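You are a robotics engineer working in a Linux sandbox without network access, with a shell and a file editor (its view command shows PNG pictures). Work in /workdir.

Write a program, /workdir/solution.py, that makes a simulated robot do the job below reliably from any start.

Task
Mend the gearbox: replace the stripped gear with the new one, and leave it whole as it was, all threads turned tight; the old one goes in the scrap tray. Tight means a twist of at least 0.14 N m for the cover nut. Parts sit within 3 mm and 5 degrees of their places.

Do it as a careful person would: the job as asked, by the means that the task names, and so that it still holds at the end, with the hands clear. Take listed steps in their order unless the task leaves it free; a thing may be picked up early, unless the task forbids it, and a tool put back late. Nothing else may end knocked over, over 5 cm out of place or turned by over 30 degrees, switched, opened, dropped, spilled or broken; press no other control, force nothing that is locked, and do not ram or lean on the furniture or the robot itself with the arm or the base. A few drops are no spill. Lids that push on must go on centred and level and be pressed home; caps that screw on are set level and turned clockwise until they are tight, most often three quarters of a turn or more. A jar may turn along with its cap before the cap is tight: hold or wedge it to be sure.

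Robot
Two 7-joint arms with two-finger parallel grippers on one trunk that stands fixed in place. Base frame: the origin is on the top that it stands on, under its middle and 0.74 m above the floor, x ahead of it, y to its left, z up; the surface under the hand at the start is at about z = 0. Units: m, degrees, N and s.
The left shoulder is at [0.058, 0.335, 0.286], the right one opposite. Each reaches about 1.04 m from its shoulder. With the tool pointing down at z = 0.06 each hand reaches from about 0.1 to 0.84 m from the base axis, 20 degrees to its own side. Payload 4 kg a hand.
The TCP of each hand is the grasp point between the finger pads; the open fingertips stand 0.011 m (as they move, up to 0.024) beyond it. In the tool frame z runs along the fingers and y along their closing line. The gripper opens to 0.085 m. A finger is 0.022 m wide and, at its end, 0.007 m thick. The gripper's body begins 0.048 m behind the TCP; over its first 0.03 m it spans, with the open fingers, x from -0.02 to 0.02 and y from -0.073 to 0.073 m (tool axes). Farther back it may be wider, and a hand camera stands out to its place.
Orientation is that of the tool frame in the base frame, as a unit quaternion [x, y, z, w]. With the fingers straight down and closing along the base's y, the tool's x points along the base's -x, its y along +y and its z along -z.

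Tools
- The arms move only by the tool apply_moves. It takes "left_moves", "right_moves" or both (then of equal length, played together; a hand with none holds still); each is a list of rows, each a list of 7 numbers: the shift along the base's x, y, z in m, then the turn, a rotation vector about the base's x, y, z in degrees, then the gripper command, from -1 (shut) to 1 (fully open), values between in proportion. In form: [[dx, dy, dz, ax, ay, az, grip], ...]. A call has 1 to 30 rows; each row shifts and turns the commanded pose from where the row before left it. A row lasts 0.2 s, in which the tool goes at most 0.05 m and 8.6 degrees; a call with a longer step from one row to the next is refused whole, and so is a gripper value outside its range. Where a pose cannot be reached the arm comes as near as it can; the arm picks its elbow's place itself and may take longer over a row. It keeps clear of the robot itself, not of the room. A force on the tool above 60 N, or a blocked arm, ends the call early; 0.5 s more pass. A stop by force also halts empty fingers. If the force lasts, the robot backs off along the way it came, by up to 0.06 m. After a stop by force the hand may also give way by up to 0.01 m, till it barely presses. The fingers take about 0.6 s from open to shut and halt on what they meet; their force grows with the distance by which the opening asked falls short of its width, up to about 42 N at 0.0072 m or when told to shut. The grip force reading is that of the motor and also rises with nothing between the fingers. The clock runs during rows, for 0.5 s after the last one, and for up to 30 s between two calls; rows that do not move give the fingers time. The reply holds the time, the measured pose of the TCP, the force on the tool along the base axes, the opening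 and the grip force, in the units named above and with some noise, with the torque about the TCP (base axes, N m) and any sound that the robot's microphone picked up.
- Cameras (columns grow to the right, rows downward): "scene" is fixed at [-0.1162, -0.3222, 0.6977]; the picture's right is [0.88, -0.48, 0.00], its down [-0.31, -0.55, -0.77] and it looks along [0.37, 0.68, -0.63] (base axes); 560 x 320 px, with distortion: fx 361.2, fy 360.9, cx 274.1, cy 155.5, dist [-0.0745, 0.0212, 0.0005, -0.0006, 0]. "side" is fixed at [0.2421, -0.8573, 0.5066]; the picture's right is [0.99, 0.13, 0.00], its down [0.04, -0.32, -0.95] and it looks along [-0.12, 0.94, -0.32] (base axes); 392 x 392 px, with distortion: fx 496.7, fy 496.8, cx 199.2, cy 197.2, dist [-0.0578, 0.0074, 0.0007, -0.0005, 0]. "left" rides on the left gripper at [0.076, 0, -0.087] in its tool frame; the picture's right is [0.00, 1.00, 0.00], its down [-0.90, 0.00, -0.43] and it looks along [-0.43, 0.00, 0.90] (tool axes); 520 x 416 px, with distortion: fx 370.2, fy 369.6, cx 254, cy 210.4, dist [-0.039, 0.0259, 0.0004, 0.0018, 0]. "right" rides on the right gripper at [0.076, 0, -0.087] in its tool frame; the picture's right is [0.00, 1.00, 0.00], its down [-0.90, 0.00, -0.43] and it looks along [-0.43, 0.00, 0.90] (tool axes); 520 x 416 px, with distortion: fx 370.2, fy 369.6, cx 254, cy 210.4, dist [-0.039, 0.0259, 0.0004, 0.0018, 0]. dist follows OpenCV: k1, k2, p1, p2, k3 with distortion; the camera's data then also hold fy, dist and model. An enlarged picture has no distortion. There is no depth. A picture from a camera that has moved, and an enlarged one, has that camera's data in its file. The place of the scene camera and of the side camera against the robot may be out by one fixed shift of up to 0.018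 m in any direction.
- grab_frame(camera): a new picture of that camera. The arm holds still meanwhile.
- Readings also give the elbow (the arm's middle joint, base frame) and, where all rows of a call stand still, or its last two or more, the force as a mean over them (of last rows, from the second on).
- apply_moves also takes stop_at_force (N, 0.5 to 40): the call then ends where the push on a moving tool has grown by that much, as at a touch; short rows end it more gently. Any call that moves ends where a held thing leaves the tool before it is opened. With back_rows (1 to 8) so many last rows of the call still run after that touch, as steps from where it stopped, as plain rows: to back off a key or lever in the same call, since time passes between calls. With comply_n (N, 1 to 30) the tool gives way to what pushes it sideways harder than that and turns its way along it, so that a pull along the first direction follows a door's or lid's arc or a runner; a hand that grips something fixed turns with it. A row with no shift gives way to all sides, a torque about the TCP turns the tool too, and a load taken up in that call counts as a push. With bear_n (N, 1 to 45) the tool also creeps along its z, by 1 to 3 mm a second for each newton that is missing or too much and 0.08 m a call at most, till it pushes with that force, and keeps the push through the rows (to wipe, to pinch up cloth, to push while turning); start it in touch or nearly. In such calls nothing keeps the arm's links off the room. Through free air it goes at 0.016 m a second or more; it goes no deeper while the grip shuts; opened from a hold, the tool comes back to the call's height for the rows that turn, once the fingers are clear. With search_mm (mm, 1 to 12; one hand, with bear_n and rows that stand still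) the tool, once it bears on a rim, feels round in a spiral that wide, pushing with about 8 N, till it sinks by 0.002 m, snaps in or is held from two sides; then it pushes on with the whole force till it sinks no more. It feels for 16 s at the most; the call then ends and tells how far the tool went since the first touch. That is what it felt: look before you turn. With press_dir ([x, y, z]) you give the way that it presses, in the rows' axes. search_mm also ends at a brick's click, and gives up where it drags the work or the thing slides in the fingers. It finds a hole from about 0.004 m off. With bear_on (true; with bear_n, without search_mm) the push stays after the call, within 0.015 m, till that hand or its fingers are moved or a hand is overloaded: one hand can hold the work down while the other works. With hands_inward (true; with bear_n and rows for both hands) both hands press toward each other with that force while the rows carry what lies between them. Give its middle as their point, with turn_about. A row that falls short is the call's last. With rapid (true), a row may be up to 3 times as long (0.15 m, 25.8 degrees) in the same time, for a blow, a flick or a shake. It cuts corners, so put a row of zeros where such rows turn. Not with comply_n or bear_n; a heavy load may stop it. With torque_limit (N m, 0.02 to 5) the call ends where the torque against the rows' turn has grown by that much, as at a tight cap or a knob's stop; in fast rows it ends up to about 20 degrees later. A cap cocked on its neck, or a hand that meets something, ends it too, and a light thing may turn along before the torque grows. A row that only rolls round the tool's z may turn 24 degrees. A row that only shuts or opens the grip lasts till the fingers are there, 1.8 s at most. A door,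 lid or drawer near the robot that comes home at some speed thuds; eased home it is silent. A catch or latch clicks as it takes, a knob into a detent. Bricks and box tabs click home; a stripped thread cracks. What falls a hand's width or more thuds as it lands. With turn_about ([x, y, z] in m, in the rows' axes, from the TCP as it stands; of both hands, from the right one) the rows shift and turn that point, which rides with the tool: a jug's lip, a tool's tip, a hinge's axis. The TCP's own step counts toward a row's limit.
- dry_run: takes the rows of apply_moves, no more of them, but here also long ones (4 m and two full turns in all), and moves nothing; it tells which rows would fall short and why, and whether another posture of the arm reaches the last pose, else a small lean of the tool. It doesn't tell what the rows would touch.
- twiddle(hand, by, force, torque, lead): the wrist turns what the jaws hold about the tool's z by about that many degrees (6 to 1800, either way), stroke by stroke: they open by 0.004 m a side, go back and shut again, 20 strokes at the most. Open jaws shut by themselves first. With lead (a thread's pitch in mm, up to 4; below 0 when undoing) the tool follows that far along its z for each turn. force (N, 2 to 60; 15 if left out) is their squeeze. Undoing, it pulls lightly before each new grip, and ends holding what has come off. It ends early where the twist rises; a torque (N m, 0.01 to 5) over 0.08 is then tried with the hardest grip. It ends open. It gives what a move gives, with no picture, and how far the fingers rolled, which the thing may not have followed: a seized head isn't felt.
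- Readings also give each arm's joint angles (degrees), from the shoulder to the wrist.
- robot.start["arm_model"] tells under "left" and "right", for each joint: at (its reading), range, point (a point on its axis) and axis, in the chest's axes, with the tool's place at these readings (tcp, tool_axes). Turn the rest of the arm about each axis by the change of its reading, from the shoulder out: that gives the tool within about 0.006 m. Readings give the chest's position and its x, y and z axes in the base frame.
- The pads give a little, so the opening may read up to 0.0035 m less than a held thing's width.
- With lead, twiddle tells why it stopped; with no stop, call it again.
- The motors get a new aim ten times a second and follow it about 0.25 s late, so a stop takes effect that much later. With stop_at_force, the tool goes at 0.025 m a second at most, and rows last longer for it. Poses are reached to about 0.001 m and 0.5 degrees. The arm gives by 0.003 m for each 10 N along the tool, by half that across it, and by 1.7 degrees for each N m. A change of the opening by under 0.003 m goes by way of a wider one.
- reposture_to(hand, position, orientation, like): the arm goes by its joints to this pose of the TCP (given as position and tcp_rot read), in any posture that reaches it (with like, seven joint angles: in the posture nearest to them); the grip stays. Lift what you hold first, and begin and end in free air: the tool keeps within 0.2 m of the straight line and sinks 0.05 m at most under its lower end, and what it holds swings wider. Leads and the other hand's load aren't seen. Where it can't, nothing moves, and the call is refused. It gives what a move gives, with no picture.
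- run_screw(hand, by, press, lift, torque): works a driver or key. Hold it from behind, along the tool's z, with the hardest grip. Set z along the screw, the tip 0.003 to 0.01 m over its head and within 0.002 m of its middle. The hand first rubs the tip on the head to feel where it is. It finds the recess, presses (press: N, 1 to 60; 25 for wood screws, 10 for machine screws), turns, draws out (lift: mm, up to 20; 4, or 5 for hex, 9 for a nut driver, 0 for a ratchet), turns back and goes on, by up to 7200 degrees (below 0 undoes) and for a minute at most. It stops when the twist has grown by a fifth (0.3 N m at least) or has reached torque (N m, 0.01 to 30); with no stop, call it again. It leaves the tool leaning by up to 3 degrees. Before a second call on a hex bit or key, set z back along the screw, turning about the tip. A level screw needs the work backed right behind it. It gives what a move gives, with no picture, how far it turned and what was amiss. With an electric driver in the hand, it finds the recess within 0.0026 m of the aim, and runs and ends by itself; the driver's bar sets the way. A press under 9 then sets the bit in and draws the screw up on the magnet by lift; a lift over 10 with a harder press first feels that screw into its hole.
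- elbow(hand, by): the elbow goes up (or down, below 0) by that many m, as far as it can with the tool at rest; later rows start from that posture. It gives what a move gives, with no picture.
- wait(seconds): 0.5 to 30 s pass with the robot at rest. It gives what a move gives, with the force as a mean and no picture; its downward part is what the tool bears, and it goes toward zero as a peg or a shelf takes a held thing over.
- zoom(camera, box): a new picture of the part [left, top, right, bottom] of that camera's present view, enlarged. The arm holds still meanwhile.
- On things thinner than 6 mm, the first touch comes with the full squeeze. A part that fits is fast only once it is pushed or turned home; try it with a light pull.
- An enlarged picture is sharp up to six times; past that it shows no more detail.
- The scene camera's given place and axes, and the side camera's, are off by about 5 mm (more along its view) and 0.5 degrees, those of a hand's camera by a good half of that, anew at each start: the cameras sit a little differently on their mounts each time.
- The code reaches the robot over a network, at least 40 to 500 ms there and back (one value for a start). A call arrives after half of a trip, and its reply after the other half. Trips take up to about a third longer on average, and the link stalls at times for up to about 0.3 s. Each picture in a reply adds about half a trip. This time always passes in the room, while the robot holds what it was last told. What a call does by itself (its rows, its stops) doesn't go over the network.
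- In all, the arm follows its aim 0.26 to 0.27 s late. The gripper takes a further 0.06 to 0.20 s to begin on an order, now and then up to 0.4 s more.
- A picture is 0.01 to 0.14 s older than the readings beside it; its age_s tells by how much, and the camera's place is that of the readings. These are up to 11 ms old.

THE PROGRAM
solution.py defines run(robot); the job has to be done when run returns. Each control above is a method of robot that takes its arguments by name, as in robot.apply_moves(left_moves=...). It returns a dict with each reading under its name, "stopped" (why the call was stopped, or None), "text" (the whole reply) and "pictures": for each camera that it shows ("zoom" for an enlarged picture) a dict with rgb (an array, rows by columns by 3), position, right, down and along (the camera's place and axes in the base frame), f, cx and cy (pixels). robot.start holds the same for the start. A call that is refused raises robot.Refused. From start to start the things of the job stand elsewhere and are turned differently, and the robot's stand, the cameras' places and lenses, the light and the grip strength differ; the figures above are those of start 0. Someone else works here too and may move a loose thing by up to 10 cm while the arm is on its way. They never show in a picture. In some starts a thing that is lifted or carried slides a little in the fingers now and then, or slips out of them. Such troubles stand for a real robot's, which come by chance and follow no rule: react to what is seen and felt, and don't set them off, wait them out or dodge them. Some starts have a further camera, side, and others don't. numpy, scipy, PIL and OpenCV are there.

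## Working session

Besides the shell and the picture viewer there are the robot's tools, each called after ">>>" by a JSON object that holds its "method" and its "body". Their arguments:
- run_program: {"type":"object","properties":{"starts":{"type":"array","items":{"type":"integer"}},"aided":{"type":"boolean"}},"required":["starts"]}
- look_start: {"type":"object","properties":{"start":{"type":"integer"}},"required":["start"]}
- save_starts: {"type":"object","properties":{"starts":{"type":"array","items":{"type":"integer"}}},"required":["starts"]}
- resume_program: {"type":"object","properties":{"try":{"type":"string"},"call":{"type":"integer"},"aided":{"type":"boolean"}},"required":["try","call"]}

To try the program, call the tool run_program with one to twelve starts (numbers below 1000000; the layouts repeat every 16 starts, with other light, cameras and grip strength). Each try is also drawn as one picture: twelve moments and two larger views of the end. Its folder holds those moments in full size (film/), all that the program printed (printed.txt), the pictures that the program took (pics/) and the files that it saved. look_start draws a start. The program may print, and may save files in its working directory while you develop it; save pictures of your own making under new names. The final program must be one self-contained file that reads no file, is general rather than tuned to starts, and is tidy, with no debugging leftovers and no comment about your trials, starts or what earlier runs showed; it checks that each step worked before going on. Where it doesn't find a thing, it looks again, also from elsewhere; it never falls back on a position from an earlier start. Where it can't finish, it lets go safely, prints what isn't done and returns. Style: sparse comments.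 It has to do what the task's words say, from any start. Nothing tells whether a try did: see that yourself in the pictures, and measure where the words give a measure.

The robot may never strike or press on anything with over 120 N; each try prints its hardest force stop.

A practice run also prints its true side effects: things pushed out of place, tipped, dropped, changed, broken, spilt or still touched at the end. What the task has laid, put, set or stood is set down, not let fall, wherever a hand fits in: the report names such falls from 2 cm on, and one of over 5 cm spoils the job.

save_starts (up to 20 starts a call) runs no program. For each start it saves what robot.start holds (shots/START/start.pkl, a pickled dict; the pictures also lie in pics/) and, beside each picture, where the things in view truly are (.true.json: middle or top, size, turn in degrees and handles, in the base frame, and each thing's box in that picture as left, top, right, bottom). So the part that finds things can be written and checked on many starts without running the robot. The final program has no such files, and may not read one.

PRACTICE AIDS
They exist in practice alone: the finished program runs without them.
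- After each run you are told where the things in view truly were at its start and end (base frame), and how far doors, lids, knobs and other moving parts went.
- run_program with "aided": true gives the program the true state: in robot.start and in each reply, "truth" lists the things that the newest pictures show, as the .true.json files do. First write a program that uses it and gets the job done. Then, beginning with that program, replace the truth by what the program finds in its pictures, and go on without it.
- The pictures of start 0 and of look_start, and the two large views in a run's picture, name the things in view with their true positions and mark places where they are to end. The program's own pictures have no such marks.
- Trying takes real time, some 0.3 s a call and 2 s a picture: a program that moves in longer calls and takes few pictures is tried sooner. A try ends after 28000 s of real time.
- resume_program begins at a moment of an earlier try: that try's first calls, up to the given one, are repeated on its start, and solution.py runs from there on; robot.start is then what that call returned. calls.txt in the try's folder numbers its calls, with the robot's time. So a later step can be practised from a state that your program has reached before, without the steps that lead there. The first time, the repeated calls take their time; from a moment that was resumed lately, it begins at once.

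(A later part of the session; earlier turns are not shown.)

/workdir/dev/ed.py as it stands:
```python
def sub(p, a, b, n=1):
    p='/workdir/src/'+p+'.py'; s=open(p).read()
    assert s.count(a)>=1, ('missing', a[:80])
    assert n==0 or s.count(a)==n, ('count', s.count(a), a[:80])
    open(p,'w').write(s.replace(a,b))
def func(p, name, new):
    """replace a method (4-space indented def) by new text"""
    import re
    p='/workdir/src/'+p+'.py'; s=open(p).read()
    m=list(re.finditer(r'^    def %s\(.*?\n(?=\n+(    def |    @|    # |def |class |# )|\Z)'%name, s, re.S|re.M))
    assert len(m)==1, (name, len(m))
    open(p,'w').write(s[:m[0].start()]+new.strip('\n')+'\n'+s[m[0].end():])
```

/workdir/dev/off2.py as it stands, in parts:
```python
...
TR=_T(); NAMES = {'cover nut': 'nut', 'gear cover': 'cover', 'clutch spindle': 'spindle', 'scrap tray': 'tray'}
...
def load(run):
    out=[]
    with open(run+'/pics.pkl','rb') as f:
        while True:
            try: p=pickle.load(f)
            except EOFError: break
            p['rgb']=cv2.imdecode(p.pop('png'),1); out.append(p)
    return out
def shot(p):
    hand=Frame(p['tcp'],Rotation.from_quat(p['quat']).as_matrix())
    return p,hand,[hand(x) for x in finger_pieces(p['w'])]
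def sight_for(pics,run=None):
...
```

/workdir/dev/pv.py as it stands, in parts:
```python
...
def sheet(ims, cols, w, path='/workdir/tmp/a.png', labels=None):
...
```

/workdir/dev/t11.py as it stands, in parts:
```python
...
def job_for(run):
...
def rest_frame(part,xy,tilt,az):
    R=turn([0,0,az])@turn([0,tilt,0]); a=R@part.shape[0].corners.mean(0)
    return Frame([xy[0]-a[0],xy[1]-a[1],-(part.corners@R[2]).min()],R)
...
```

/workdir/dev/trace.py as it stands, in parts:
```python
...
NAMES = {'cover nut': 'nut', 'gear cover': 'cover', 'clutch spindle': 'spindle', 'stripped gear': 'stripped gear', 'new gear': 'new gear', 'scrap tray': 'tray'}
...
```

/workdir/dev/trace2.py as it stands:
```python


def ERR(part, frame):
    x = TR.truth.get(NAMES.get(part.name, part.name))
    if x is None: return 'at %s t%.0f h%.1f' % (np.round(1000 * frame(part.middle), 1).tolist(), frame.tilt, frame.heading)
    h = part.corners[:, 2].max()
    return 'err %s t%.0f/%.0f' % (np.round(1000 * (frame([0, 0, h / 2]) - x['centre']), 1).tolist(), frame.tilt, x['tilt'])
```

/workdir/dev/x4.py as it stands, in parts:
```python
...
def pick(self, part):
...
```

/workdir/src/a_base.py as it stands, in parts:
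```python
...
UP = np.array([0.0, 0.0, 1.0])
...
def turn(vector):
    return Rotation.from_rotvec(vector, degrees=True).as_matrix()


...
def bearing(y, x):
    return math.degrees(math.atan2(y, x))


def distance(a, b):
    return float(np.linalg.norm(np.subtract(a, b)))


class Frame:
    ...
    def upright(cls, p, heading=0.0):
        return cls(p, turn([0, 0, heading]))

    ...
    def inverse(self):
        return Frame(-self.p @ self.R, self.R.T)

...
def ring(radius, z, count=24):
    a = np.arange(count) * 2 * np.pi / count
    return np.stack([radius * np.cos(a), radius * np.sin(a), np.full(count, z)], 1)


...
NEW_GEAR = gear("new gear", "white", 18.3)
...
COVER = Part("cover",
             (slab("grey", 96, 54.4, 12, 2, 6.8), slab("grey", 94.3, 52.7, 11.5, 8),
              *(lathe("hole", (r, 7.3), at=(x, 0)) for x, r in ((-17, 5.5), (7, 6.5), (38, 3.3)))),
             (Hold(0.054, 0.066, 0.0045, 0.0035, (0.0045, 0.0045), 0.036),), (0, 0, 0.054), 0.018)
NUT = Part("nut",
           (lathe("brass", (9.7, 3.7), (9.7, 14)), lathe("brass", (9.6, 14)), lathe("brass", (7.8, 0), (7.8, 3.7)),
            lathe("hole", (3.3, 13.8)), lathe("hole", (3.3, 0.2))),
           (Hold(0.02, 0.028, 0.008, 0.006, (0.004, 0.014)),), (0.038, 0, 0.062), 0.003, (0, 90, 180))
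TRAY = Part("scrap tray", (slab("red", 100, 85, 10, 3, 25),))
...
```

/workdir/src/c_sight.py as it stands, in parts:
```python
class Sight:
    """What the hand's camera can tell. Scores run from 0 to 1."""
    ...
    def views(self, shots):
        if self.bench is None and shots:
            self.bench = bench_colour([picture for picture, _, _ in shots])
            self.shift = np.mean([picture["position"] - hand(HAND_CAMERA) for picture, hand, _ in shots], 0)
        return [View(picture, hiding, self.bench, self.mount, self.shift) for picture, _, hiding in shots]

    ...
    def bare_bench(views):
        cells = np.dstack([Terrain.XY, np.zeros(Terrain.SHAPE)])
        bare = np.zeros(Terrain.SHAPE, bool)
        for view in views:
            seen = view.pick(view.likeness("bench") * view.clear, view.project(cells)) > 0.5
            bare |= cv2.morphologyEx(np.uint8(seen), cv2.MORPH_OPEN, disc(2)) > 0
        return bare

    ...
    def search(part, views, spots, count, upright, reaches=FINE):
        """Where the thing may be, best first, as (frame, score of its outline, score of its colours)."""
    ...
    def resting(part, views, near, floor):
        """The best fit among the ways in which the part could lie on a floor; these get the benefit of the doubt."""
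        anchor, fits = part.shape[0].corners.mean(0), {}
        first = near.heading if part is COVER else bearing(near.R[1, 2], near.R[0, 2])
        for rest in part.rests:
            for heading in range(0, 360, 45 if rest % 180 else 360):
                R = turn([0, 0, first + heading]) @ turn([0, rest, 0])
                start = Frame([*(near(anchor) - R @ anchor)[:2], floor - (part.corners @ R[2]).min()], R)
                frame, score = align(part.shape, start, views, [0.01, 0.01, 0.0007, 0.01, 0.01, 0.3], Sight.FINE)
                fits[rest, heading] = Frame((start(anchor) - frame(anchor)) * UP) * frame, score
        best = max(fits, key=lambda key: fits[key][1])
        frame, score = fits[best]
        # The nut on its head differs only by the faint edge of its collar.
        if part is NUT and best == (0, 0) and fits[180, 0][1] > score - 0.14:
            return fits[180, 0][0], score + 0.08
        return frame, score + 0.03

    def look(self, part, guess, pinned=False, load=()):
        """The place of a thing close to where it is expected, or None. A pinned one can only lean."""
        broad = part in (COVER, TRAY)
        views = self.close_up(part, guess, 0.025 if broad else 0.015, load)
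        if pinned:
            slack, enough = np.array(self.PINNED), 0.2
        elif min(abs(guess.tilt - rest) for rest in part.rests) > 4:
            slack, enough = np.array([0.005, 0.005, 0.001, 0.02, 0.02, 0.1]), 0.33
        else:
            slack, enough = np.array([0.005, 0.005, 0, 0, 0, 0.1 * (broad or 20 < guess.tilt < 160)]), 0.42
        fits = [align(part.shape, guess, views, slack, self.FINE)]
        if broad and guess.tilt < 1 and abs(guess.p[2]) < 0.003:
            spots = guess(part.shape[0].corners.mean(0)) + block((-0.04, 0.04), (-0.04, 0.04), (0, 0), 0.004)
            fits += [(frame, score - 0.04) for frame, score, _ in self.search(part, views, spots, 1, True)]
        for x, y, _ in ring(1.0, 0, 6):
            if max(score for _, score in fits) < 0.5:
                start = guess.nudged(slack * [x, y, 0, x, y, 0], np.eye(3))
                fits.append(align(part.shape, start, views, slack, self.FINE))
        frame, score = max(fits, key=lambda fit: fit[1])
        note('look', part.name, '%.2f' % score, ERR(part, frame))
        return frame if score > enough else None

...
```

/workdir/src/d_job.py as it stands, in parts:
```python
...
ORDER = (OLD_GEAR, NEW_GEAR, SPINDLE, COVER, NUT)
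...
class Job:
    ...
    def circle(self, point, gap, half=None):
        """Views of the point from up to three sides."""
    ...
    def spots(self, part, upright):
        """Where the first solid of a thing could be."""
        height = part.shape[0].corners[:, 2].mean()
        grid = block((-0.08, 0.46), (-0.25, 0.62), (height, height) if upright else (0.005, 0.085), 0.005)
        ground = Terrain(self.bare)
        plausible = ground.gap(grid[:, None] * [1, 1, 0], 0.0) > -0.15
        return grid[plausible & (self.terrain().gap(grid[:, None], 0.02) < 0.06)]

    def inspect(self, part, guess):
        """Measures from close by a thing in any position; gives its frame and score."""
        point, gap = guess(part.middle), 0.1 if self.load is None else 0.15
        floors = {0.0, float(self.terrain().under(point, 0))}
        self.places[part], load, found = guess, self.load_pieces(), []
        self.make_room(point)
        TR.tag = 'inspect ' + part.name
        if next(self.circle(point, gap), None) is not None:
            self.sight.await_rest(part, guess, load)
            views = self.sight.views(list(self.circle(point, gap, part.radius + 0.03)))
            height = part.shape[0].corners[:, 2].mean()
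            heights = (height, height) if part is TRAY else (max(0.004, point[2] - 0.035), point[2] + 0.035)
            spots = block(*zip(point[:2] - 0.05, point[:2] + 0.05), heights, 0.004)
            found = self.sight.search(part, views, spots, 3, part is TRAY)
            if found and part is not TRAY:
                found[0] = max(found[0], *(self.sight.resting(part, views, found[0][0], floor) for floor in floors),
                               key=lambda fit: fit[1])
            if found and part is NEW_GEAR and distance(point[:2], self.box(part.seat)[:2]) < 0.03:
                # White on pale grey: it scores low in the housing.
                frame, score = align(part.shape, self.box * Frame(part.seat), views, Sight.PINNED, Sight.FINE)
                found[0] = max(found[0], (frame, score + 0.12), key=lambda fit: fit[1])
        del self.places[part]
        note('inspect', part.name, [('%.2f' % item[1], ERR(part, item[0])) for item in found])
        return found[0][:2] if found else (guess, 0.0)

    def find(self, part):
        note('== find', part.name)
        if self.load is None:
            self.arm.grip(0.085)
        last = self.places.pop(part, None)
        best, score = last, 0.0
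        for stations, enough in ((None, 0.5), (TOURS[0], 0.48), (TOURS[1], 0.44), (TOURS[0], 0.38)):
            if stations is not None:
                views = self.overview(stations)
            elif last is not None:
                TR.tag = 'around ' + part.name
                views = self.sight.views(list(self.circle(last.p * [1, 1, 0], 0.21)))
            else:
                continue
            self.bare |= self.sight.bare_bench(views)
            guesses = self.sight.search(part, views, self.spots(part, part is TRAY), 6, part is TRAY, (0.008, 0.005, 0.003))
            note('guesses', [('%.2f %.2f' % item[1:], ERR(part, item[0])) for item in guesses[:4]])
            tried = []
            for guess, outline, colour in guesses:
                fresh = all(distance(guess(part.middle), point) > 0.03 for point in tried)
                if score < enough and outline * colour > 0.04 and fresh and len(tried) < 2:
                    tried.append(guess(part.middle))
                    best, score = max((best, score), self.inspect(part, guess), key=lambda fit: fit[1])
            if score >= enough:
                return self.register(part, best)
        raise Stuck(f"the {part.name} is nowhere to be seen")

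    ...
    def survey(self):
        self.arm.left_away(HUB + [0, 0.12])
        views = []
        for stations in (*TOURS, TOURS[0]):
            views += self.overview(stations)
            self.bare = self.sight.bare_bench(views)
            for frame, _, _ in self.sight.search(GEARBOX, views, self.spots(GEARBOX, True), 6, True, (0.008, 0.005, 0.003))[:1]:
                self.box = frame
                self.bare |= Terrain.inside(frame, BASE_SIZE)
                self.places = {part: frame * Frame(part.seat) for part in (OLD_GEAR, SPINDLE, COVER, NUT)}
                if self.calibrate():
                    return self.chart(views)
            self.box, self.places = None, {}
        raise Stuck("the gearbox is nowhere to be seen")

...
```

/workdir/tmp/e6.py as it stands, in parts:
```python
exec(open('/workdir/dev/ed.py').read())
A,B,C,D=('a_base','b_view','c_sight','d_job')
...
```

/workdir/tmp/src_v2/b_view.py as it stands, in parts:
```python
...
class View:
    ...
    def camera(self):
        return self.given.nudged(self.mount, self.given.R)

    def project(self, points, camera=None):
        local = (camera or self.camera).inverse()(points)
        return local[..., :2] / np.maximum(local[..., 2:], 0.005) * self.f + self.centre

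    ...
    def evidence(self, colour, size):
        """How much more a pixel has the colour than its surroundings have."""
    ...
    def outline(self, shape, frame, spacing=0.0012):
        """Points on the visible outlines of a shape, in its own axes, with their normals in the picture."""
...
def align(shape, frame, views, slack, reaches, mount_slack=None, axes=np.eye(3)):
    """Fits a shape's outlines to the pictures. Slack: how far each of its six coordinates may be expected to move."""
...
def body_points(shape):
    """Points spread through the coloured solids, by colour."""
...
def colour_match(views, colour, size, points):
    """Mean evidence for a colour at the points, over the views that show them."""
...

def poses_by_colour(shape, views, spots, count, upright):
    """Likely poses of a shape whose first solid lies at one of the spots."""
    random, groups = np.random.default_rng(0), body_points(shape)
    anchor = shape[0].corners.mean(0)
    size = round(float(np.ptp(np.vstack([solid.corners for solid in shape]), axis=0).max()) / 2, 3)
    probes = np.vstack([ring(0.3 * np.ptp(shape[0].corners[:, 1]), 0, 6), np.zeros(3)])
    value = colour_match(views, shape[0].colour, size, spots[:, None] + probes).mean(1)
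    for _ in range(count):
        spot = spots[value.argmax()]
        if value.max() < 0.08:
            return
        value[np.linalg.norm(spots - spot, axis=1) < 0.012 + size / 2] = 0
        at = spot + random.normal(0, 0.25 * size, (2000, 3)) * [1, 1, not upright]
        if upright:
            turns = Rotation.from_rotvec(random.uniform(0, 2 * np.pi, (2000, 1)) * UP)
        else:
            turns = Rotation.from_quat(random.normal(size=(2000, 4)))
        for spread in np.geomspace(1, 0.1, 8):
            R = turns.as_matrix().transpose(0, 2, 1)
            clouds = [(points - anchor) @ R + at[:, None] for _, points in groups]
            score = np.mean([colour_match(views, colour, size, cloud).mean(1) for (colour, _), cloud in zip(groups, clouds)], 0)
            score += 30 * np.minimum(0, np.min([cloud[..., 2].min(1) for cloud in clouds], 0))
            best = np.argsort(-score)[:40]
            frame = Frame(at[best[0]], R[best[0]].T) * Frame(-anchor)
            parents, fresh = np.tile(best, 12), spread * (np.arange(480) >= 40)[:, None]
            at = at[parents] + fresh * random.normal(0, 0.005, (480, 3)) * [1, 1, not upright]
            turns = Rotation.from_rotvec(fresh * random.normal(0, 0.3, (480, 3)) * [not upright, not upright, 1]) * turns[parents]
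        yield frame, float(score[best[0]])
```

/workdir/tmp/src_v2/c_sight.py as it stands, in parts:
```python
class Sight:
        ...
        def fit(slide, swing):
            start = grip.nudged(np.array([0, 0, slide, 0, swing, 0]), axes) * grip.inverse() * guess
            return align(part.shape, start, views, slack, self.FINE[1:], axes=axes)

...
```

```bash
cd /workdir; grep -H "^# held" runs/03[2-9]*/log.txt runs/04*/log.txt | grep -v start49 | python3 -c "
import sys,re
for l in sys.stdin:
    m=re.search(r'err \[(.*?)\].* change \[(.*?)\]',l)
    if m:
        e=[float(x) for x in m.group(1).split(',')]; c=[float(x) for x in m.group(2).split(',')]
        if abs(c[2])>1.6 or abs(e[2])>2.2: print(l.strip()[5:].replace('/log.txt:# held',''))
" | head -70
```

```text
032_start16 spindle 0.68 err [-0.9, -0.3, -1.6] t1/1 change [0.0, -0.1, 1.7]
032_start18 cover 0.70 err [-0.6, 0.0, -0.9] t1/1 change [0.2, 0.1, 3.9]
032_start21 spindle 0.72 err [-0.0, 0.4, -2.3] t0/1 change [0.1, 0.0, 1.2]
032_start24 spindle 0.71 err [0.3, -0.1, -1.6] t1/1 change [0.0, 0.1, 1.7]
035_start28 spindle 0.71 err [0.3, -0.4, -0.8] t1/0 change [0.1, 0.0, 1.7]
035_start28 nut 0.67 err [0.5, 0.2, -3.2] t0/180 change [0.1, -0.3, 3.8]
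035_start28 nut 0.70 err [0.3, 0.7, -3.7] t1/179 change [0.0, -0.2, 0.1]
035_start28 nut 0.70 err [0.1, 0.2, -3.9] t1/180 change [0.0, -0.2, 0.4]
035_start28 nut 0.68 err [-0.7, 0.1, -3.0] t0/180 change [0.0, 0.0, -0.4]
035_start28 nut 0.67 err [-0.2, 0.2, -3.3] t1/179 change [0.1, -0.2, 4.1]
035_start28 nut 0.69 err [-0.5, 0.7, -2.9] t1/180 change [-0.0, -0.0, -1.6]
035_start28 nut 0.69 err [-0.5, 0.6, -2.6] t0/179 change [0.0, -0.0, 0.9]
035_start30 spindle 0.19 err [-21.1, 37.1, 25.2] t121/40 change [-5.5, 0.0, -15.6]
035_start30 spindle 0.26 err [-21.3, 36.4, 25.0] t133/44 change [-11.2, -0.1, -20.8]
035_start30 spindle 0.15 err [-0.8, 45.6, 17.1] t104/43 change [0.0, -0.0, -0.0]
035_start30 spindle 0.14 err [0.3, 46.9, 17.9] t104/45 change [-0.0, -0.0, -1.6]
035_start31 new gear 0.54 err [0.4, -0.5, 1.6] t1/1 change [0.3, 0.1, -1.7]
035_start34 nut 0.83 err [-0.7, 0.2, -0.9] t0/0 change [-0.0, -0.0, 2.3]
035_start34 stripped gear 0.51 err [-1.6, -0.2, -4.4] t18/0 change [-8.6, -0.0, 3.3]
035_start34 stripped gear 0.52 err [1.0, 0.2, -5.1] t2/18 change [0.5, 0.0, 0.1]
035_start34 spindle 0.74 err [-0.3, -0.8, 0.4] t0/1 change [0.1, -0.1, 3.3]
035_start37 stripped gear 0.57 err [0.2, -1.4, -10.7] t1/9 change [0.1, 0.1, 10.6]
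035_start37 stripped gear 0.56 err [0.8, -0.7, -11.0] t0/10 change [0.1, -0.0, -0.5]
035_start37 stripped gear 0.57 err [0.2, -0.6, -10.1] t1/10 change [0.1, 0.0, -0.2]
035_start40 nut 0.70 err [0.1, 0.2, -4.3] t1/180 change [0.0, -0.0, 4.7]
035_start40 nut 0.71 err [-0.1, -0.3, -3.6] t1/180 change [-0.0, -0.1, -0.5]
035_start40 nut 0.70 err [0.1, -0.1, -3.9] t1/180 change [-0.0, -0.1, 0.1]
035_start40 nut 0.65 err [0.4, 0.1, -3.2] t0/180 change [-0.0, -0.1, -0.3]
035_start40 nut 0.68 err [0.1, -0.4, -4.0] t1/180 change [0.0, -0.1, 4.5]
035_start40 nut 0.71 err [0.0, 0.2, -3.6] t1/179 change [0.0, 0.1, -0.4]
035_start40 nut 0.70 err [-0.2, 0.5, -3.4] t0/179 change [-0.0, 0.0, 0.0]
035_start40 nut 0.65 err [0.1, -0.1, -3.8] t1/179 change [-0.0, 0.0, -0.4]
035_start40 nut 0.65 err [0.1, -0.6, -4.0] t0/179 change [0.0, -0.0, 3.7]
035_start40 nut 0.64 err [-0.4, -0.2, -4.4] t1/180 change [0.1, 0.1, 0.0]
035_start40 nut 0.66 err [0.1, -0.2, -3.1] t1/179 change [0.1, -0.1, 0.0]
035_start41 nut 0.80 err [-0.4, -0.6, -1.6] t0/0 change [-0.0, 0.3, 3.0]
037_start29 new gear 0.68 err [0.1, 0.5, 3.5] t36/37 change [0.5, 0.1, -0.0]
040_start42 new gear 0.33 err [-1.0, -1.1, 3.9] t1/3 change [0.3, -0.0, -1.8]
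040_start42 new gear 0.42 err [0.0, -0.1, 0.1] t0/0 change [0.1, 0.0, 3.7]
040_start42 nut 0.18 err [5.3, 1.6, 6.8] t0/0 change [1.2, -0.1, 0.0]
040_start42 nut 0.61 err [4.2, 1.6, 5.7] t1/0 change [-0.1, 0.0, 3.1]
040_start42 nut 0.68 err [3.2, 0.8, 4.4] t1/6 change [-0.2, 0.1, 0.8]
040_start42 nut 0.71 err [-0.6, -0.0, -0.3] t1/13 change [-0.1, -0.0, 4.9]
040_start44 nut 0.81 err [-0.2, 0.6, -1.9] t90/90 change [0.1, -0.1, 1.9]
040_start53 new gear 0.46 err [-0.1, -1.5, 2.9] t115/112 change [1.3, 0.0, 0.0]
040_start53 new gear 0.49 err [0.6, -1.1, 2.4] t111/109 change [0.0, 0.0, 0.7]
040_start53 new gear 0.50 err [0.2, 0.9, 3.0] t1/1 change [0.1, 0.0, -2.2]
040_start53 new gear 0.54 err [1.8, 2.9, 3.9] t1/1 change [0.6, 0.1, 0.1]
040_start53 new gear 0.50 err [0.1, 3.5, 4.0] t0/1 change [-0.1, -0.1, 0.2]
```

```bash
cd /workdir; cat > dev/t16.py <<'E'
exec(open('/workdir/dev/off2.py').read())
for run in ['029_start2','030_start3','035_start29','040_start42','040_start43','040_start44','040_start45','040_start47','040_start50','040_start52','040_start53']:
    run='runs/'+run
    try: pics=load(run)
    except Exception as e: print(run,'no pics'); continue
    try: s=sight_for(pics,run)
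    except Exception as e: print(run,e); continue
    ps=[p for p in pics if 35<=p['truth'].get('new gear',{}).get('tilt',0)<=38 and p['truth']['new gear']['centre'][2]<0.025]
    if len(ps)<2: continue
    c=np.array([p['truth']['new gear']['centre'] for p in ps]); d=c[-1]-c[0]
    out=[]
    for p in ps:
        v=s.views([shot(p)]); x=np.array(p['truth']['new gear']['centre']); u=v[0].project(x)
        if not ((u>30).all() and (u<v[0].size-30).all() and v[0].pick(v[0].clear,u)): continue
        TR.truth=p['truth']; t=time.time()
        f,sc=s.resting(NEW_GEAR,v,Frame(x-[0,0,0.02]),0)
        out.append('%s %.2f az%.0f %s'%(p['tag'][:4],sc,bearing(f.R[1,2],f.R[0,2]),ERR(NEW_GEAR,f)))
        if len(out)>3: break
    print(run[5:],'dir %.0f'%bearing(d[1],d[0]),'%.1fs'%(time.time()-t),out)
E
python3 dev/t16.py
```

```text
029_start2 dir 107 0.7s ['wide 0.59 az-75 err [-4.3, 1.9, 0.7] t37/37', 'afte 0.47 az-70 err [1.7, 3.5, 0.7] t37/37', 'afte 0.39 az-48 err [6.4, 0.4, 0.7] t37/37']
030_start3 dir 74 0.9s ['near 0.59 az-108 err [-0.8, -0.9, 0.6] t37/37', 'near 0.61 az-105 err [-0.1, -0.7, 0.7] t37/37', 'near 0.59 az-106 err [0.5, -0.7, 0.7] t37/37', 'near 0.64 az-105 err [0.4, -2.5, 0.7] t37/37']
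035_start29 dir -131 1.2s ['arou 0.55 az49 err [-0.4, 0.5, 0.7] t37/37', 'arou 0.53 az50 err [-0.8, 0.1, 0.7] t37/37', 'insp 0.55 az48 err [1.0, 0.1, 0.7] t37/37', 'insp 0.61 az49 err [0.4, 0.3, 0.6] t37/37']
040_start42 dir 0 1.1s ['arou 0.50 az46 err [-1.0, 1.1, 0.7] t37/37', 'arou 0.47 az44 err [-1.0, 0.9, 0.7] t37/37', 'arou 0.50 az45 err [0.5, 0.8, 0.7] t37/37', 'insp 0.57 az44 err [-0.4, 0.3, 0.7] t37/37']
040_start43 dir -167 1.1s ['arou 0.39 az12 err [0.6, -0.7, 0.7] t37/37', 'arou 0.35 az176 err [-8.0, -1.8, -5.5] t112/37', 'insp 0.39 az15 err [0.1, 0.1, 0.7] t37/37', 'insp 0.47 az15 err [0.3, 0.3, 0.7] t37/37']
040_start44 dir 93 0.6s ['arou 0.54 az120 err [-3.2, 7.8, -5.5] t112/37', 'insp 0.54 az86 err [-0.3, 8.3, -5.5] t112/37', 'insp 0.58 az80 err [0.3, 8.7, -5.5] t112/37', 'insp 0.60 az81 err [1.0, 7.7, -5.5] t112/37']
040_start45 dir -78 0.6s ['arou 0.35 az101 err [-0.8, 1.2, 0.7] t37/37', 'arou 0.36 az-92 err [0.3, -8.3, -5.5] t112/37', 'tour 0.46 az103 err [-0.2, 1.7, 0.7] t37/37', 'tour 0.26 az-89 err [0.4, -7.6, -5.5] t112/37']
040_start47 dir 88 0.7s ['arou 0.27 az-99 err [-1.3, -2.2, 0.7] t37/37', 'arou 0.29 az-88 err [0.1, -1.1, 0.7] t37/37', 'tour 0.22 az-91 err [0.5, -1.0, 0.7] t37/37', 'tour 0.26 az-91 err [0.4, -1.0, 0.7] t37/37']
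040_start50 dir 87 1.4s ['arou 0.52 az-93 err [-0.1, -1.6, 0.7] t37/37', 'arou 0.49 az-96 err [-1.0, -1.7, 0.7] t37/37']
040_start52 dir 102 0.9s ['arou 0.47 az-78 err [-0.6, -0.8, 0.7] t37/37', 'arou 0.52 az-78 err [0.1, -2.2, 0.7] t37/37', 'insp 0.55 az-79 err [-0.1, -0.6, 0.7] t37/37', 'insp 0.63 az-79 err [-0.2, -0.5, 0.7] t37/37']
040_start53 dir 135 0.9s ['look 0.65 az-90 err [-0.3, 1.1, 0.7] t37/37', 'arou 0.55 az-91 err [0.1, 1.7, 0.7] t37/37', 'arou 0.51 az-90 err [-1.0, 1.1, 0.7] t37/37', 'arou 0.52 az-90 err [-0.0, 0.8, 0.7] t37/37']
```

```bash
cd /workdir; cat > dev/t17.py <<'E'
exec(open('/workdir/dev/t11.py').read().rsplit("\nif __name__",1)[0])
sys.path.insert(0,'/workdir/dev'); from pv import sheet
ims=[]
for run,az in (('040_start44',-87),('040_start45',102),('040_start43',13)):
    run='runs/'+run; pics=load(run); s=sight_for(pics,run)
    ps=[p for p in pics if 35<=p['truth'].get('new gear',{}).get('tilt',0)<=38 and p['truth']['new gear']['centre'][2]<0.025]
    k=0
    for p in ps:
        v=s.views([shot(p)]); x=np.array(p['truth']['new gear']['centre']); u=v[0].project(x)
        if not ((u>30).all() and (u<v[0].size-30).all() and v[0].pick(v[0].clear,u)): continue
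        TR.truth=p['truth']
        f,sc=s.resting(NEW_GEAR,v,Frame(x-[0,0,0.02]),0)
        t=rest_frame(NEW_GEAR,x,37,az); t=Frame((x-t(0.024*UP))*[1,1,0])*t
        g,sg=align(NEW_GEAR.shape,t,v,[0.01,0.01,0.0007,0.01,0.01,0.3],Sight.FINE)
        im=v[0].rgb.copy()
        for fr,col in ((f,(255,0,0)),(g,(0,0,255))):
            for _,pts,_ in v[0].outline(NEW_GEAR.shape,fr):
                for q in v[0].project(fr(pts)): cv2.circle(im,(int(q[0]),int(q[1])),0,col,-1)
        r=int(0.04*v[0].f/distance(v[0].camera.p,x)); u=u.astype(int)
        ims.append(cv2.resize(im[max(0,u[1]-r):u[1]+r,max(0,u[0]-r):u[0]+r],(300,300)))
        print(run[-2:],p['n'],'%.2f t%.0f'%(sc-0.03,f.tilt),'%.2f'%sg)
        k+=1
        if k>3: break
sheet(ims,4,360)
E
python3 dev/t17.py
```

```text
44 297 0.51 t112 0.41
44 307 0.51 t112 0.44
44 308 0.55 t112 0.49
44 310 0.57 t112 0.48
45 372 0.32 t37 0.32
45 375 0.33 t112 0.32
45 412 0.43 t37 0.43
45 421 0.23 t112 0.22
43 281 0.36 t37 0.36
43 284 0.32 t112 0.28
43 311 0.36 t37 0.36
43 312 0.44 t37 0.44
```

View /workdir/tmp/a.png

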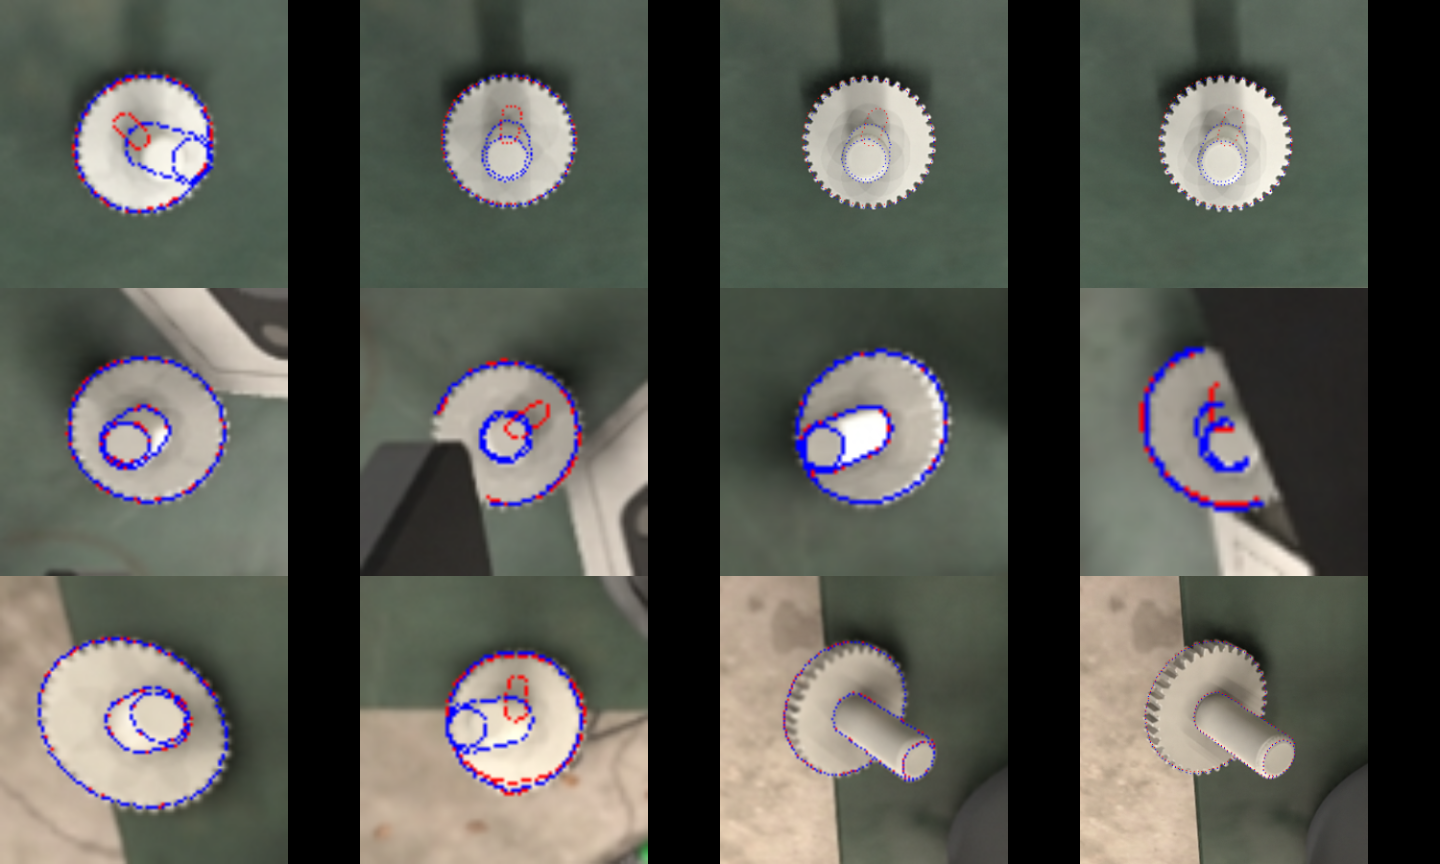

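```bash
cd /workdir; rm -rf tmp/src_v3; cp -r src tmp/src_v3; cat > /tmp/e.py <<'E'
exec(open('/workdir/dev/ed.py').read())
s=open('/workdir/src/b_view.py').read()
s=s[:s.index('def poses_by_colour')]+'''def poses_by_colour(shape, views, spots, count, rests):
    """Likely poses of a shape whose first solid lies at one of the spots: at one of these tilts, or with none at any."""
    random, groups, free = np.random.default_rng(0), body_points(shape), not rests
    anchor = shape[0].corners.mean(0)
    corners = np.vstack([solid.corners for solid in shape]) - anchor
    size = round(float(np.ptp(corners, axis=0).max()) / 2, 3)
    probes = np.vstack([ring(0.3 * np.ptp(shape[0].corners[:, 1]), 0, 6), np.zeros(3)])
    planes = [turn([0, 0, 0])] + [turn([0, 0, heading]) @ turn([0, 90, 0]) for heading in (0, 45, 90, 135) if rests != (0,)]
    value = np.max([colour_match(views, shape[0].colour, size, spots[:, None] + probes @ R.T).mean(1) for R in planes], 0)
    for _ in range(count):
        spot = spots[value.argmax()]
        if value.max() < 0.08:
            return
        value[np.linalg.norm(spots - spot, axis=1) < 0.012 + size / 2] = 0
        at = spot + random.normal(0, 0.25 * size, (2000, 3)) * [1, 1, free]
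        if free:
            turns = Rotation.from_quat(random.normal(size=(2000, 4)))
        else:
            turns = Rotation.from_euler("yz", np.c_[random.choice(rests, 2000), random.uniform(0, 360, 2000)], degrees=True)
            at[:, 2] += corners[:, 2].min() - (turns.as_matrix()[:, 2] @ corners.T).min(1)
        for spread in np.geomspace(1, 0.1, 8):
            R = turns.as_matrix().transpose(0, 2, 1)
            clouds = [(points - anchor) @ R + at[:, None] for _, points in groups]
            score = np.mean([colour_match(views, colour, size, cloud).mean(1) for (colour, _), cloud in zip(groups, clouds)], 0)
            score += 30 * np.minimum(0, np.min([cloud[..., 2].min(1) for cloud in clouds], 0))
            best = np.argsort(-score)[:40]
            frame = Frame(at[best[0]], R[best[0]].T) * Frame(-anchor)
            parents, fresh = np.tile(best, 12), spread * (np.arange(480) >= 40)[:, None]
            at = at[parents] + fresh * random.normal(0, 0.005, (480, 3)) * [1, 1, free]
            turns = Rotation.from_rotvec(fresh * random.normal(0, 0.3, (480, 3)) * [free, free, 1]) * turns[parents]
        yield frame, float(score[best[0]])
'''
open('/workdir/src/b_view.py','w').write(s)
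func('c_sight','search','''
    def search(part, views, spots, count, rests, reaches=FINE):
        """Where the thing may be, best first, as (frame, score of its outline, score of its colours)."""
        slack = [0.01, 0.01, 0, 0, 0, 0.1] if rests else [0.01, 0.01, 0.01, 0.3, 0.3, 0.3]
        flips = {COVER: ([0, 0, 180], [180, 0, 0], [0, 180, 0]), NUT: ([180, 0, 0],)}.get(part, ())
        anchor, found = Frame(part.shape[0].corners.mean(0)), []
        for frame, colour in poses_by_colour(part.shape, views, spots, count, rests):
            starts = [frame] + [frame * anchor * Frame(R=turn(flip)) * anchor.inverse() for flip in flips if not rests or flip[2]]
            fits = [align(part.shape, start, views, slack, reaches) for start in starts if part is not COVER or start.tilt <= 90]
            fits = [(frame, score * (frame(part.corners)[:, 2].min() > -0.008)) for frame, score in fits]
            found.append((*max(fits, key=lambda fit: fit[1]), colour))
        return sorted(found, key=lambda item: -item[1] * item[2])
''')
sub('c_sight',"floor - (part.corners @ R[2]).min()], R)","floor - (part.corners @ R[2]).min(initial=0)], R)")
sub('c_sight',"self.search(part, views, spots, 1, True)","self.search(part, views, spots, 1, (0,))")
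sub('d_job',"self.sight.search(part, views, spots, 3, part is TRAY)","self.sight.search(part, views, spots, 3, (0,) * (part is TRAY))")
sub('d_job',"6, part is TRAY, (0.008","6, (0,) * (part is TRAY), (0.008")
sub('d_job',"6, True, (0.008","6, (0,), (0.008",2)
E
python3 /tmp/e.py; sed -n '/def search/,/def resting/p' src/c_sight.py | head -5; grep -n "staticmethod" -A1 src/c_sight.py
cat > dev/t18.py <<'E'
exec(open('/workdir/dev/t11.py').read().rsplit("\nif __name__",1)[0])
PARTS={p.name:p for p in ORDER+(TRAY,)}
out=[]
for run in sys.argv[1:]:
    job,_=job_for(run); pics=load(run); s=job.sight; k={}
    for p in pics:
        if not p['tag'].startswith(('around','tour')) or p['n']<60: continue
        if p['tag'].startswith('around'): name=p['tag'][7:]
        part=PARTS[name]; x=p['truth'].get(NAMES.get(name,name)); c=np.array(x['centre'])
        k[name]=k.get(name,0)+1
        if k[name]>9: continue
        v=s.views([shot(p)]); u=v[0].project(c); job.bare|=s.bare_bench(v)
        vis=bool((u>15).all() and (u<v[0].size-15).all() and v[0].pick(v[0].clear,u))
        t=time.time(); f=s.search(part,v,job.spots(part,True),6,part.rests,(0.008,0.005,0.003,0.002)); t=time.time()-t
        d=[distance(g[0](part.middle),c) for g in f]
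        true=[g for g,e in zip(f,d) if e<0.016]; false=[g for g,e in zip(f,d) if e>0.03]
        print(run[-2:],p['n'],name,'t%d z%.0f'%(x['tilt'],1000*c[2]),'vis' if vis else '---','T %.2f %.2f'%true[0][1:] if true else 'T none     ','F %.2f %.2f'%false[0][1:] if false else '','%.1fs'%t,flush=True)
E
(python3 dev/t18.py runs/040_start4[2-7] > tmp/o1.txt &  python3 dev/t18.py runs/040_start4[89] runs/040_start5? > tmp/o2.txt; wait); cat tmp/o1.txt tmp/o2.txt | grep vis | awk '{printf "%s | ", $0; if (NR%2==0) print ""}' | sed 's/ vis//g'; echo; cat tmp/o1.txt tmp/o2.txt | grep -- '---' | grep -o "F .* " | sort | tail -8
```

```text
    def search(part, views, spots, count, rests, reaches=FINE):
        """Where the thing may be, best first, as (frame, score of its outline, score of its colours)."""
        slack = [0.01, 0.01, 0, 0, 0, 0.1] if rests else [0.01, 0.01, 0.01, 0.3, 0.3, 0.3]
        flips = {COVER: ([0, 0, 180], [180, 0, 0], [0, 180, 0]), NUT: ([180, 0, 0],)}.get(part, ())
        anchor, found = Frame(part.shape[0].corners.mean(0)), []
36:    @staticmethod
37-    def bare_bench(views):
--
45:    @staticmethod
46-    def search(part, views, spots, count, rests, reaches=FINE):
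--
58:    @staticmethod
59-    def resting(part, views, near, floor):
42 107 nut t90 z10 T 0.49 0.40 F 0.43 0.33 0.8s | 42 110 nut t90 z10 T 0.51 0.40 F 0.33 0.11 0.8s | 
42 113 nut t90 z10 T 0.52 0.42 F 0.34 0.25 1.1s | 42 143 nut t90 z10 T 0.55 0.40 F 0.33 0.22 1.1s | 
42 146 nut t90 z10 T 0.54 0.42 F 0.12 0.06 0.4s | 42 149 nut t90 z10 T 0.56 0.41 F 0.40 0.25 0.9s | 
42 196 nut t90 z10 T 0.49 0.40 F 0.46 0.35 1.3s | 42 199 nut t90 z10 T 0.55 0.42 F 0.40 0.31 1.1s | 
42 202 nut t90 z10 T 0.53 0.41 F 0.35 0.19 0.8s | 42 322 new gear t37 z20 T 0.47 0.44 F 0.12 0.42 1.2s | 
42 333 new gear t37 z20 T 0.43 0.48 F 0.19 0.40 1.1s | 42 336 new gear t37 z20 T 0.47 0.46 F 0.20 0.37 1.1s | 
43 103 nut t0 z75 T none      F 0.45 0.37 0.7s | 43 106 nut t0 z75 T none      F 0.41 0.37 1.4s | 
43 109 nut t0 z75 T none      F 0.38 0.37 1.0s | 43 281 new gear t37 z20 T 0.35 0.37 F 0.17 0.41 1.7s | 
43 284 new gear t37 z20 T 0.29 0.38 F 0.22 0.26 1.3s | 43 408 new gear t37 z20 T 0.24 0.38 F 0.16 0.41 1.4s | 
43 411 new gear t37 z20 T none      F 0.21 0.41 1.1s | 44 109 nut t180 z7 T 0.64 0.42 F 0.25 0.17 0.9s | 
44 112 nut t180 z7 T 0.72 0.40 F 0.33 0.20 1.3s | 44 115 nut t180 z7 T 0.64 0.42 F 0.29 0.15 1.6s | 
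44 163 nut t90 z10 T 0.48 0.40 F 0.42 0.32 1.5s | 44 166 nut t90 z10 T 0.51 0.40 F 0.29 0.18 1.1s | 
44 169 nut t90 z10 T 0.57 0.42 F 0.29 0.15 1.0s | 44 297 new gear t37 z20 T 0.51 0.54 F 0.14 0.18 1.4s | 
44 300 new gear t37 z20 T 0.37 0.41 F 0.29 0.34 1.6s | 45 129 cover t0 z4 T 0.62 0.42 F 0.26 0.42 2.4s | 
45 132 cover t0 z4 T 0.58 0.44 F 0.16 0.37 2.2s | 45 135 cover t0 z4 T 0.60 0.47 F 0.17 0.44 2.2s | 
45 182 cover t0 z4 T 0.62 0.46 F 0.20 0.36 2.2s | 45 185 cover t0 z4 T 0.61 0.48 F 0.22 0.34 2.1s | 
45 188 cover t0 z4 T 0.49 0.46 F 0.25 0.37 2.1s | 45 222 cover t0 z4 T 0.56 0.49 F 0.21 0.45 2.2s | 
45 225 cover t0 z4 T 0.51 0.45 F 0.16 0.40 1.8s | 45 232 cover t0 z4 T 0.49 0.49 F 0.21 0.37 2.0s | 
45 372 new gear t37 z20 T none      F 0.20 0.41 1.5s | 45 375 new gear t37 z20 T none      F 0.16 0.35 1.2s | 
45 412 new gear t37 z20 T none      F 0.20 0.44 1.4s | 45 421 new gear t37 z20 T none      F 0.14 0.41 1.1s | 
46 124 cover t0 z4 T none      F 0.19 0.40 2.1s | 46 127 cover t0 z4 T 0.15 0.36 F 0.26 0.41 2.4s | 
46 130 cover t0 z4 T none      F 0.23 0.39 1.9s | 46 168 cover t0 z4 T 0.51 0.41 F 0.31 0.43 1.5s | 
46 171 cover t0 z4 T 0.52 0.42 F 0.15 0.41 2.2s | 46 174 cover t0 z4 T 0.48 0.39 F 0.29 0.44 1.8s | 
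46 177 cover t0 z4 T none      F 0.29 0.45 1.4s | 46 204 cover t0 z4 T 0.60 0.40 F 0.22 0.42 1.8s | 
46 207 cover t0 z4 T 0.56 0.39 F 0.22 0.32 1.9s | 47 216 new gear t37 z20 T 0.24 0.35 F 0.13 0.31 1.1s | 
47 219 new gear t37 z20 T none      F 0.18 0.39 1.0s | 47 242 new gear t37 z20 T none      F 0.15 0.37 1.1s | 
47 245 new gear t37 z20 T none      F 0.15 0.40 1.1s | 47 248 new gear t37 z20 T none      F 0.18 0.36 1.1s | 
47 287 new gear t37 z20 T none      F 0.18 0.47 1.1s | 48 214 new gear t112 z14 T 0.36 0.33 F 0.20 0.30 1.4s | 
48 217 new gear t112 z14 T 0.22 0.42 F 0.27 0.32 0.9s | 48 263 new gear t112 z14 T 0.22 0.41 F 0.26 0.31 1.3s | 
48 266 new gear t112 z14 T 0.20 0.38 F 0.21 0.39 1.0s | 48 269 new gear t112 z14 T 0.25 0.40 F 0.23 0.39 1.1s | 
48 305 new gear t112 z14 T 0.55 0.50 F 0.18 0.37 1.2s | 48 308 new gear t112 z14 T 0.23 0.39 F 0.20 0.39 1.4s | 
48 311 new gear t112 z14 T 0.21 0.43 F 0.23 0.33 1.5s | 48 314 new gear t112 z14 T 0.22 0.41 F 0.18 0.38 1.4s | 
49 175 stripped gear t0 z24 T 0.47 0.50 F 0.22 0.43 1.3s | 49 178 stripped gear t0 z24 T 0.46 0.49 F 0.33 0.34 1.2s | 
49 181 stripped gear t0 z24 T 0.49 0.51 F 0.29 0.38 1.3s | 49 271 new gear t112 z14 T 0.29 0.48 F 0.16 0.40 1.5s | 
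49 371 new gear t112 z14 T 0.53 0.49 F 0.20 0.43 2.0s | 49 374 new gear t112 z14 T 0.46 0.36 F 0.23 0.38 1.3s | 
49 401 new gear t112 z14 T 0.56 0.50 F 0.21 0.38 1.1s | 49 497 new gear t112 z14 T 0.43 0.48 F 0.17 0.40 1.1s | 
49 574 new gear t37 z20 T 0.33 0.44 F 0.24 0.41 1.2s | 49 577 new gear t37 z20 T 0.32 0.48 F 0.16 0.39 0.9s | 
50 148 spindle t0 z30 T 0.49 0.35 F 0.17 0.28 0.8s | 50 151 spindle t0 z30 T 0.51 0.29  0.7s | 
50 154 spindle t0 z30 T 0.49 0.26 F 0.16 0.28 0.9s | 50 231 new gear t37 z20 T 0.42 0.49 F 0.26 0.27 1.3s | 
50 237 new gear t37 z20 T 0.45 0.47 F 0.21 0.40 1.6s | 52 133 cover t34 z20 T 0.37 0.47 F 0.31 0.46 2.1s | 
52 136 cover t34 z20 T 0.44 0.47 F 0.29 0.44 1.9s | 52 139 cover t34 z20 T 0.33 0.47 F 0.23 0.42 2.2s | 
52 169 cover t0 z4 T 0.60 0.47 F 0.15 0.44 2.1s | 52 172 cover t0 z4 T 0.60 0.49 F 0.26 0.38 2.1s | 
52 175 cover t0 z4 T 0.62 0.38 F 0.24 0.39 1.9s | 52 202 cover t0 z4 T 0.60 0.46 F 0.27 0.45 2.2s | 
52 205 cover t0 z4 T 0.57 0.48 F 0.24 0.33 2.1s | 52 208 cover t0 z4 T 0.58 0.46 F 0.23 0.38 2.2s | 
52 338 new gear t37 z20 T 0.37 0.48 F 0.23 0.33 1.5s | 52 341 new gear t37 z20 T 0.48 0.47 F 0.26 0.32 1.5s | 
52 484 new gear t37 z20 T 0.31 0.45 F 0.21 0.47 1.4s | 53 158 nut t0 z75 T none      F 0.42 0.33 1.0s | 
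53 161 nut t0 z75 T none      F 0.41 0.43 1.2s | 53 164 nut t0 z75 T none      F 0.36 0.39 1.2s | 
53 320 new gear t112 z14 T 0.22 0.38 F 0.19 0.41 1.3s | 53 323 new gear t112 z14 T 0.34 0.39 F 0.22 0.45 1.4s | 
53 326 new gear t112 z14 T 0.19 0.43 F 0.22 0.34 1.1s | 53 375 new gear t112 z14 T 0.20 0.43 F 0.31 0.23 1.4s | 
53 378 new gear t112 z14 T 0.19 0.40 F 0.19 0.33 1.5s | 53 381 new gear t112 z14 T 0.23 0.41 F 0.17 0.39 1.4s | 
53 416 new gear t112 z14 T 0.49 0.50 F 0.24 0.41 0.9s | 53 419 new gear t112 z14 T 0.21 0.39 F 0.16 0.39 0.9s | 
53 422 new gear t112 z14 T 0.18 0.44 F 0.14 0.40 1.2s | 
F 0.21 0.41 
F 0.21 0.41 
F 0.21 0.46 
F 0.22 0.38 
F 0.22 0.42 
F 0.23 0.39 
F 0.25 0.39 
F 0.25 0.42 
```

```bash
cd /workdir; cat > /tmp/e.py <<'E'
exec(open('/workdir/dev/ed.py').read())
sub('b_view','''        at = spot + random.normal(0, 0.25 * size, (2000, 3)) * [1, 1, free]
        if free:
            turns = Rotation.from_quat(random.normal(size=(2000, 4)))
        else:
            turns = Rotation.from_euler("yz", np.c_[random.choice(rests, 2000), random.uniform(0, 360, 2000)], degrees=True)
            at[:, 2] += corners[:, 2].min() - (turns.as_matrix()[:, 2] @ corners.T).min(1)
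''','''        if free:
            turns = Rotation.from_quat(random.normal(size=(2000, 4)))
        else:
            turns = Rotation.from_euler("yz", np.c_[random.choice(rests, 2000), random.uniform(0, 360, 2000)], degrees=True)
        at = spot - turns.apply(random.choice(coloured, 2000)) + random.normal(0, 0.15 * size, (2000, 3))
        if not free:
            at[:, 2] = spot[2] + corners[:, 2].min() - (turns.as_matrix()[:, 2] @ corners.T).min(1)
''')
sub('b_view','''    size = round(float(np.ptp(corners, axis=0).max()) / 2, 3)
''','''    coloured = np.vstack([points for colour, points in groups if colour == shape[0].colour]) - anchor
    size = round(float(np.ptp(corners, axis=0).max()) / 2, 3)
''')
sub('b_view',"Likely poses of a shape whose first solid lies at one of the spots: at one of these tilts, or with none at any.","Likely poses of a shape that covers one of the spots, at one of the given tilts or, if there are none, at any.")
E
python3 /tmp/e.py
cat > dev/t18.sh <<'E'
cd /workdir; (OMP_NUM_THREADS=1 python3 dev/t18.py runs/040_start4[2-7] > tmp/o1.txt &  OMP_NUM_THREADS=1 python3 dev/t18.py runs/040_start4[89] runs/040_start5? > tmp/o2.txt; wait)
cat tmp/o1.txt tmp/o2.txt | grep vis | python3 -c "
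import sys,re,collections
d=collections.defaultdict(list)
for l in sys.stdin:
    m=re.match(r'(\d+) \d+ (.*) vis T (\S+) .*?(?:F (\S+) )?.*',l); f=re.search(r'F (\S+)',l)
    d[m.group(1)+' '+m.group(2)].append(m.group(3).replace('0.','').replace('none','--')+'/'+(f.group(1)[2:] if f else ''))
for k,v in d.items(): print(k,' '.join(v))
"
E
bash dev/t18.sh
```

```text
42 nut t90 z10 49/43 53/35 46/33 55/33 54/29 56/40 48/46 55/40 47/35
42 new gear t37 z20 47/12 43/19 47/17
43 nut t0 z75 --/45 --/36 --/36
43 new gear t37 z20 35/14 --/16 24/16 --/21
44 nut t180 z7 69/25 72/33 69/27
44 nut t90 z10 53/42 53/29 57/26
44 new gear t37 z20 50/12 36/29
45 cover t0 z4 62/26 58/16 60/18 62/20 61/21 49/25 56/21 51/18 49/21
45 new gear t37 z20 --/21 --/14 --/20 --/16
46 cover t0 z4 --/19 15/26 --/24 51/31 52/15 --/29 --/29 --/22 56/22
47 new gear t37 z20 24/13 --/18 --/16 --/15 --/18 --/19
48 new gear t112 z14 --/18 22/27 22/22 20/20 25/21 55/20 23/24 20/23 22/18
49 stripped gear t0 z24 47/22 46/33 49/26
49 new gear t112 z14 29/16 18/19 46/23 56/21 43/17
49 new gear t37 z20 33/24 50/16
50 spindle t0 z30 49/17 51/ 49/16
50 new gear t37 z20 42/26 45/20
52 cover t34 z20 37/31 44/29 33/23
52 cover t0 z4 60/15 60/19 --/16 60/28 57/25 58/23
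52 new gear t37 z20 37/23 48/26 31/20
53 nut t0 z75 --/44 --/41 --/36
53 new gear t112 z14 --/19 34/22 19/22 19/31 19/19 23/20 49/21 21/13 18/15
```

```bash
cd /workdir; cat > dev/t19.py <<'E'
exec(open('/workdir/dev/t11.py').read().rsplit("\nif __name__",1)[0])
sys.path.insert(0,'/workdir/dev'); from pv import sheet
ims=[]
for run,ns,part in (('040_start48',(263,266,269),NEW_GEAR),('040_start45',(372,412),NEW_GEAR),('040_start46',(124,127,130),COVER)):
    run='runs/'+run; job,_=job_for(run); pics=load(run); s=job.sight
    for p in pics:
        if p['n'] not in ns: continue
        v=s.views([shot(p)]); x=np.array(p['truth'][part.name]['centre']); TR.truth=p['truth']
        size=round(float(np.ptp(part.corners, axis=0).max()) / 2, 3)
        f,sc=s.resting(part,v,Frame.upright(x*[1,1,0],p['truth'][part.name]['yaw']),0)
        print(p['n'],'%.2f'%sc,ERR(part,f),[round(float(colour_match(v,c,size,f(pts)).mean()),2) for c,pts in body_points(part.shape)])
        im=v[0].rgb.copy()
        for fr,sc,co in s.search(part,v,job.spots(part,True),6,part.rests,(0.008,0.005,0.003,0.002)):
            for _,pts,_ in v[0].outline(part.shape,fr):
                for q in v[0].project(fr(pts)): cv2.circle(im,(int(q[0]),int(q[1])),0,(255,0,0),-1)
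        ims+=[im,np.uint8(np.clip(128+127*v[0].evidence(part.shape[0].colour,size),0,255))]
sheet(ims,4,470)
E
python3 dev/t19.py
```

```text
263 0.58 err [-0.4, -0.9, 0.5] t112/112 [0.3, 0.49]
266 0.55 err [-0.2, -0.4, 0.5] t112/112 [0.2, 0.49]
269 0.51 err [-0.2, -0.4, 0.5] t112/112 [0.18, 0.44]
372 0.35 err [-0.8, 1.2, 0.7] t37/37 [0.36, 0.4]
412 0.46 err [-0.2, 1.7, 0.7] t37/37 [0.41, 0.47]
124 0.53 err [-0.3, -1.0, 0.0] t0/0 [0.39]
127 0.52 err [-0.1, -0.1, 0.0] t0/0 [0.26]
130 0.54 err [-0.1, 0.4, 0.0] t1/0 [0.35]
```

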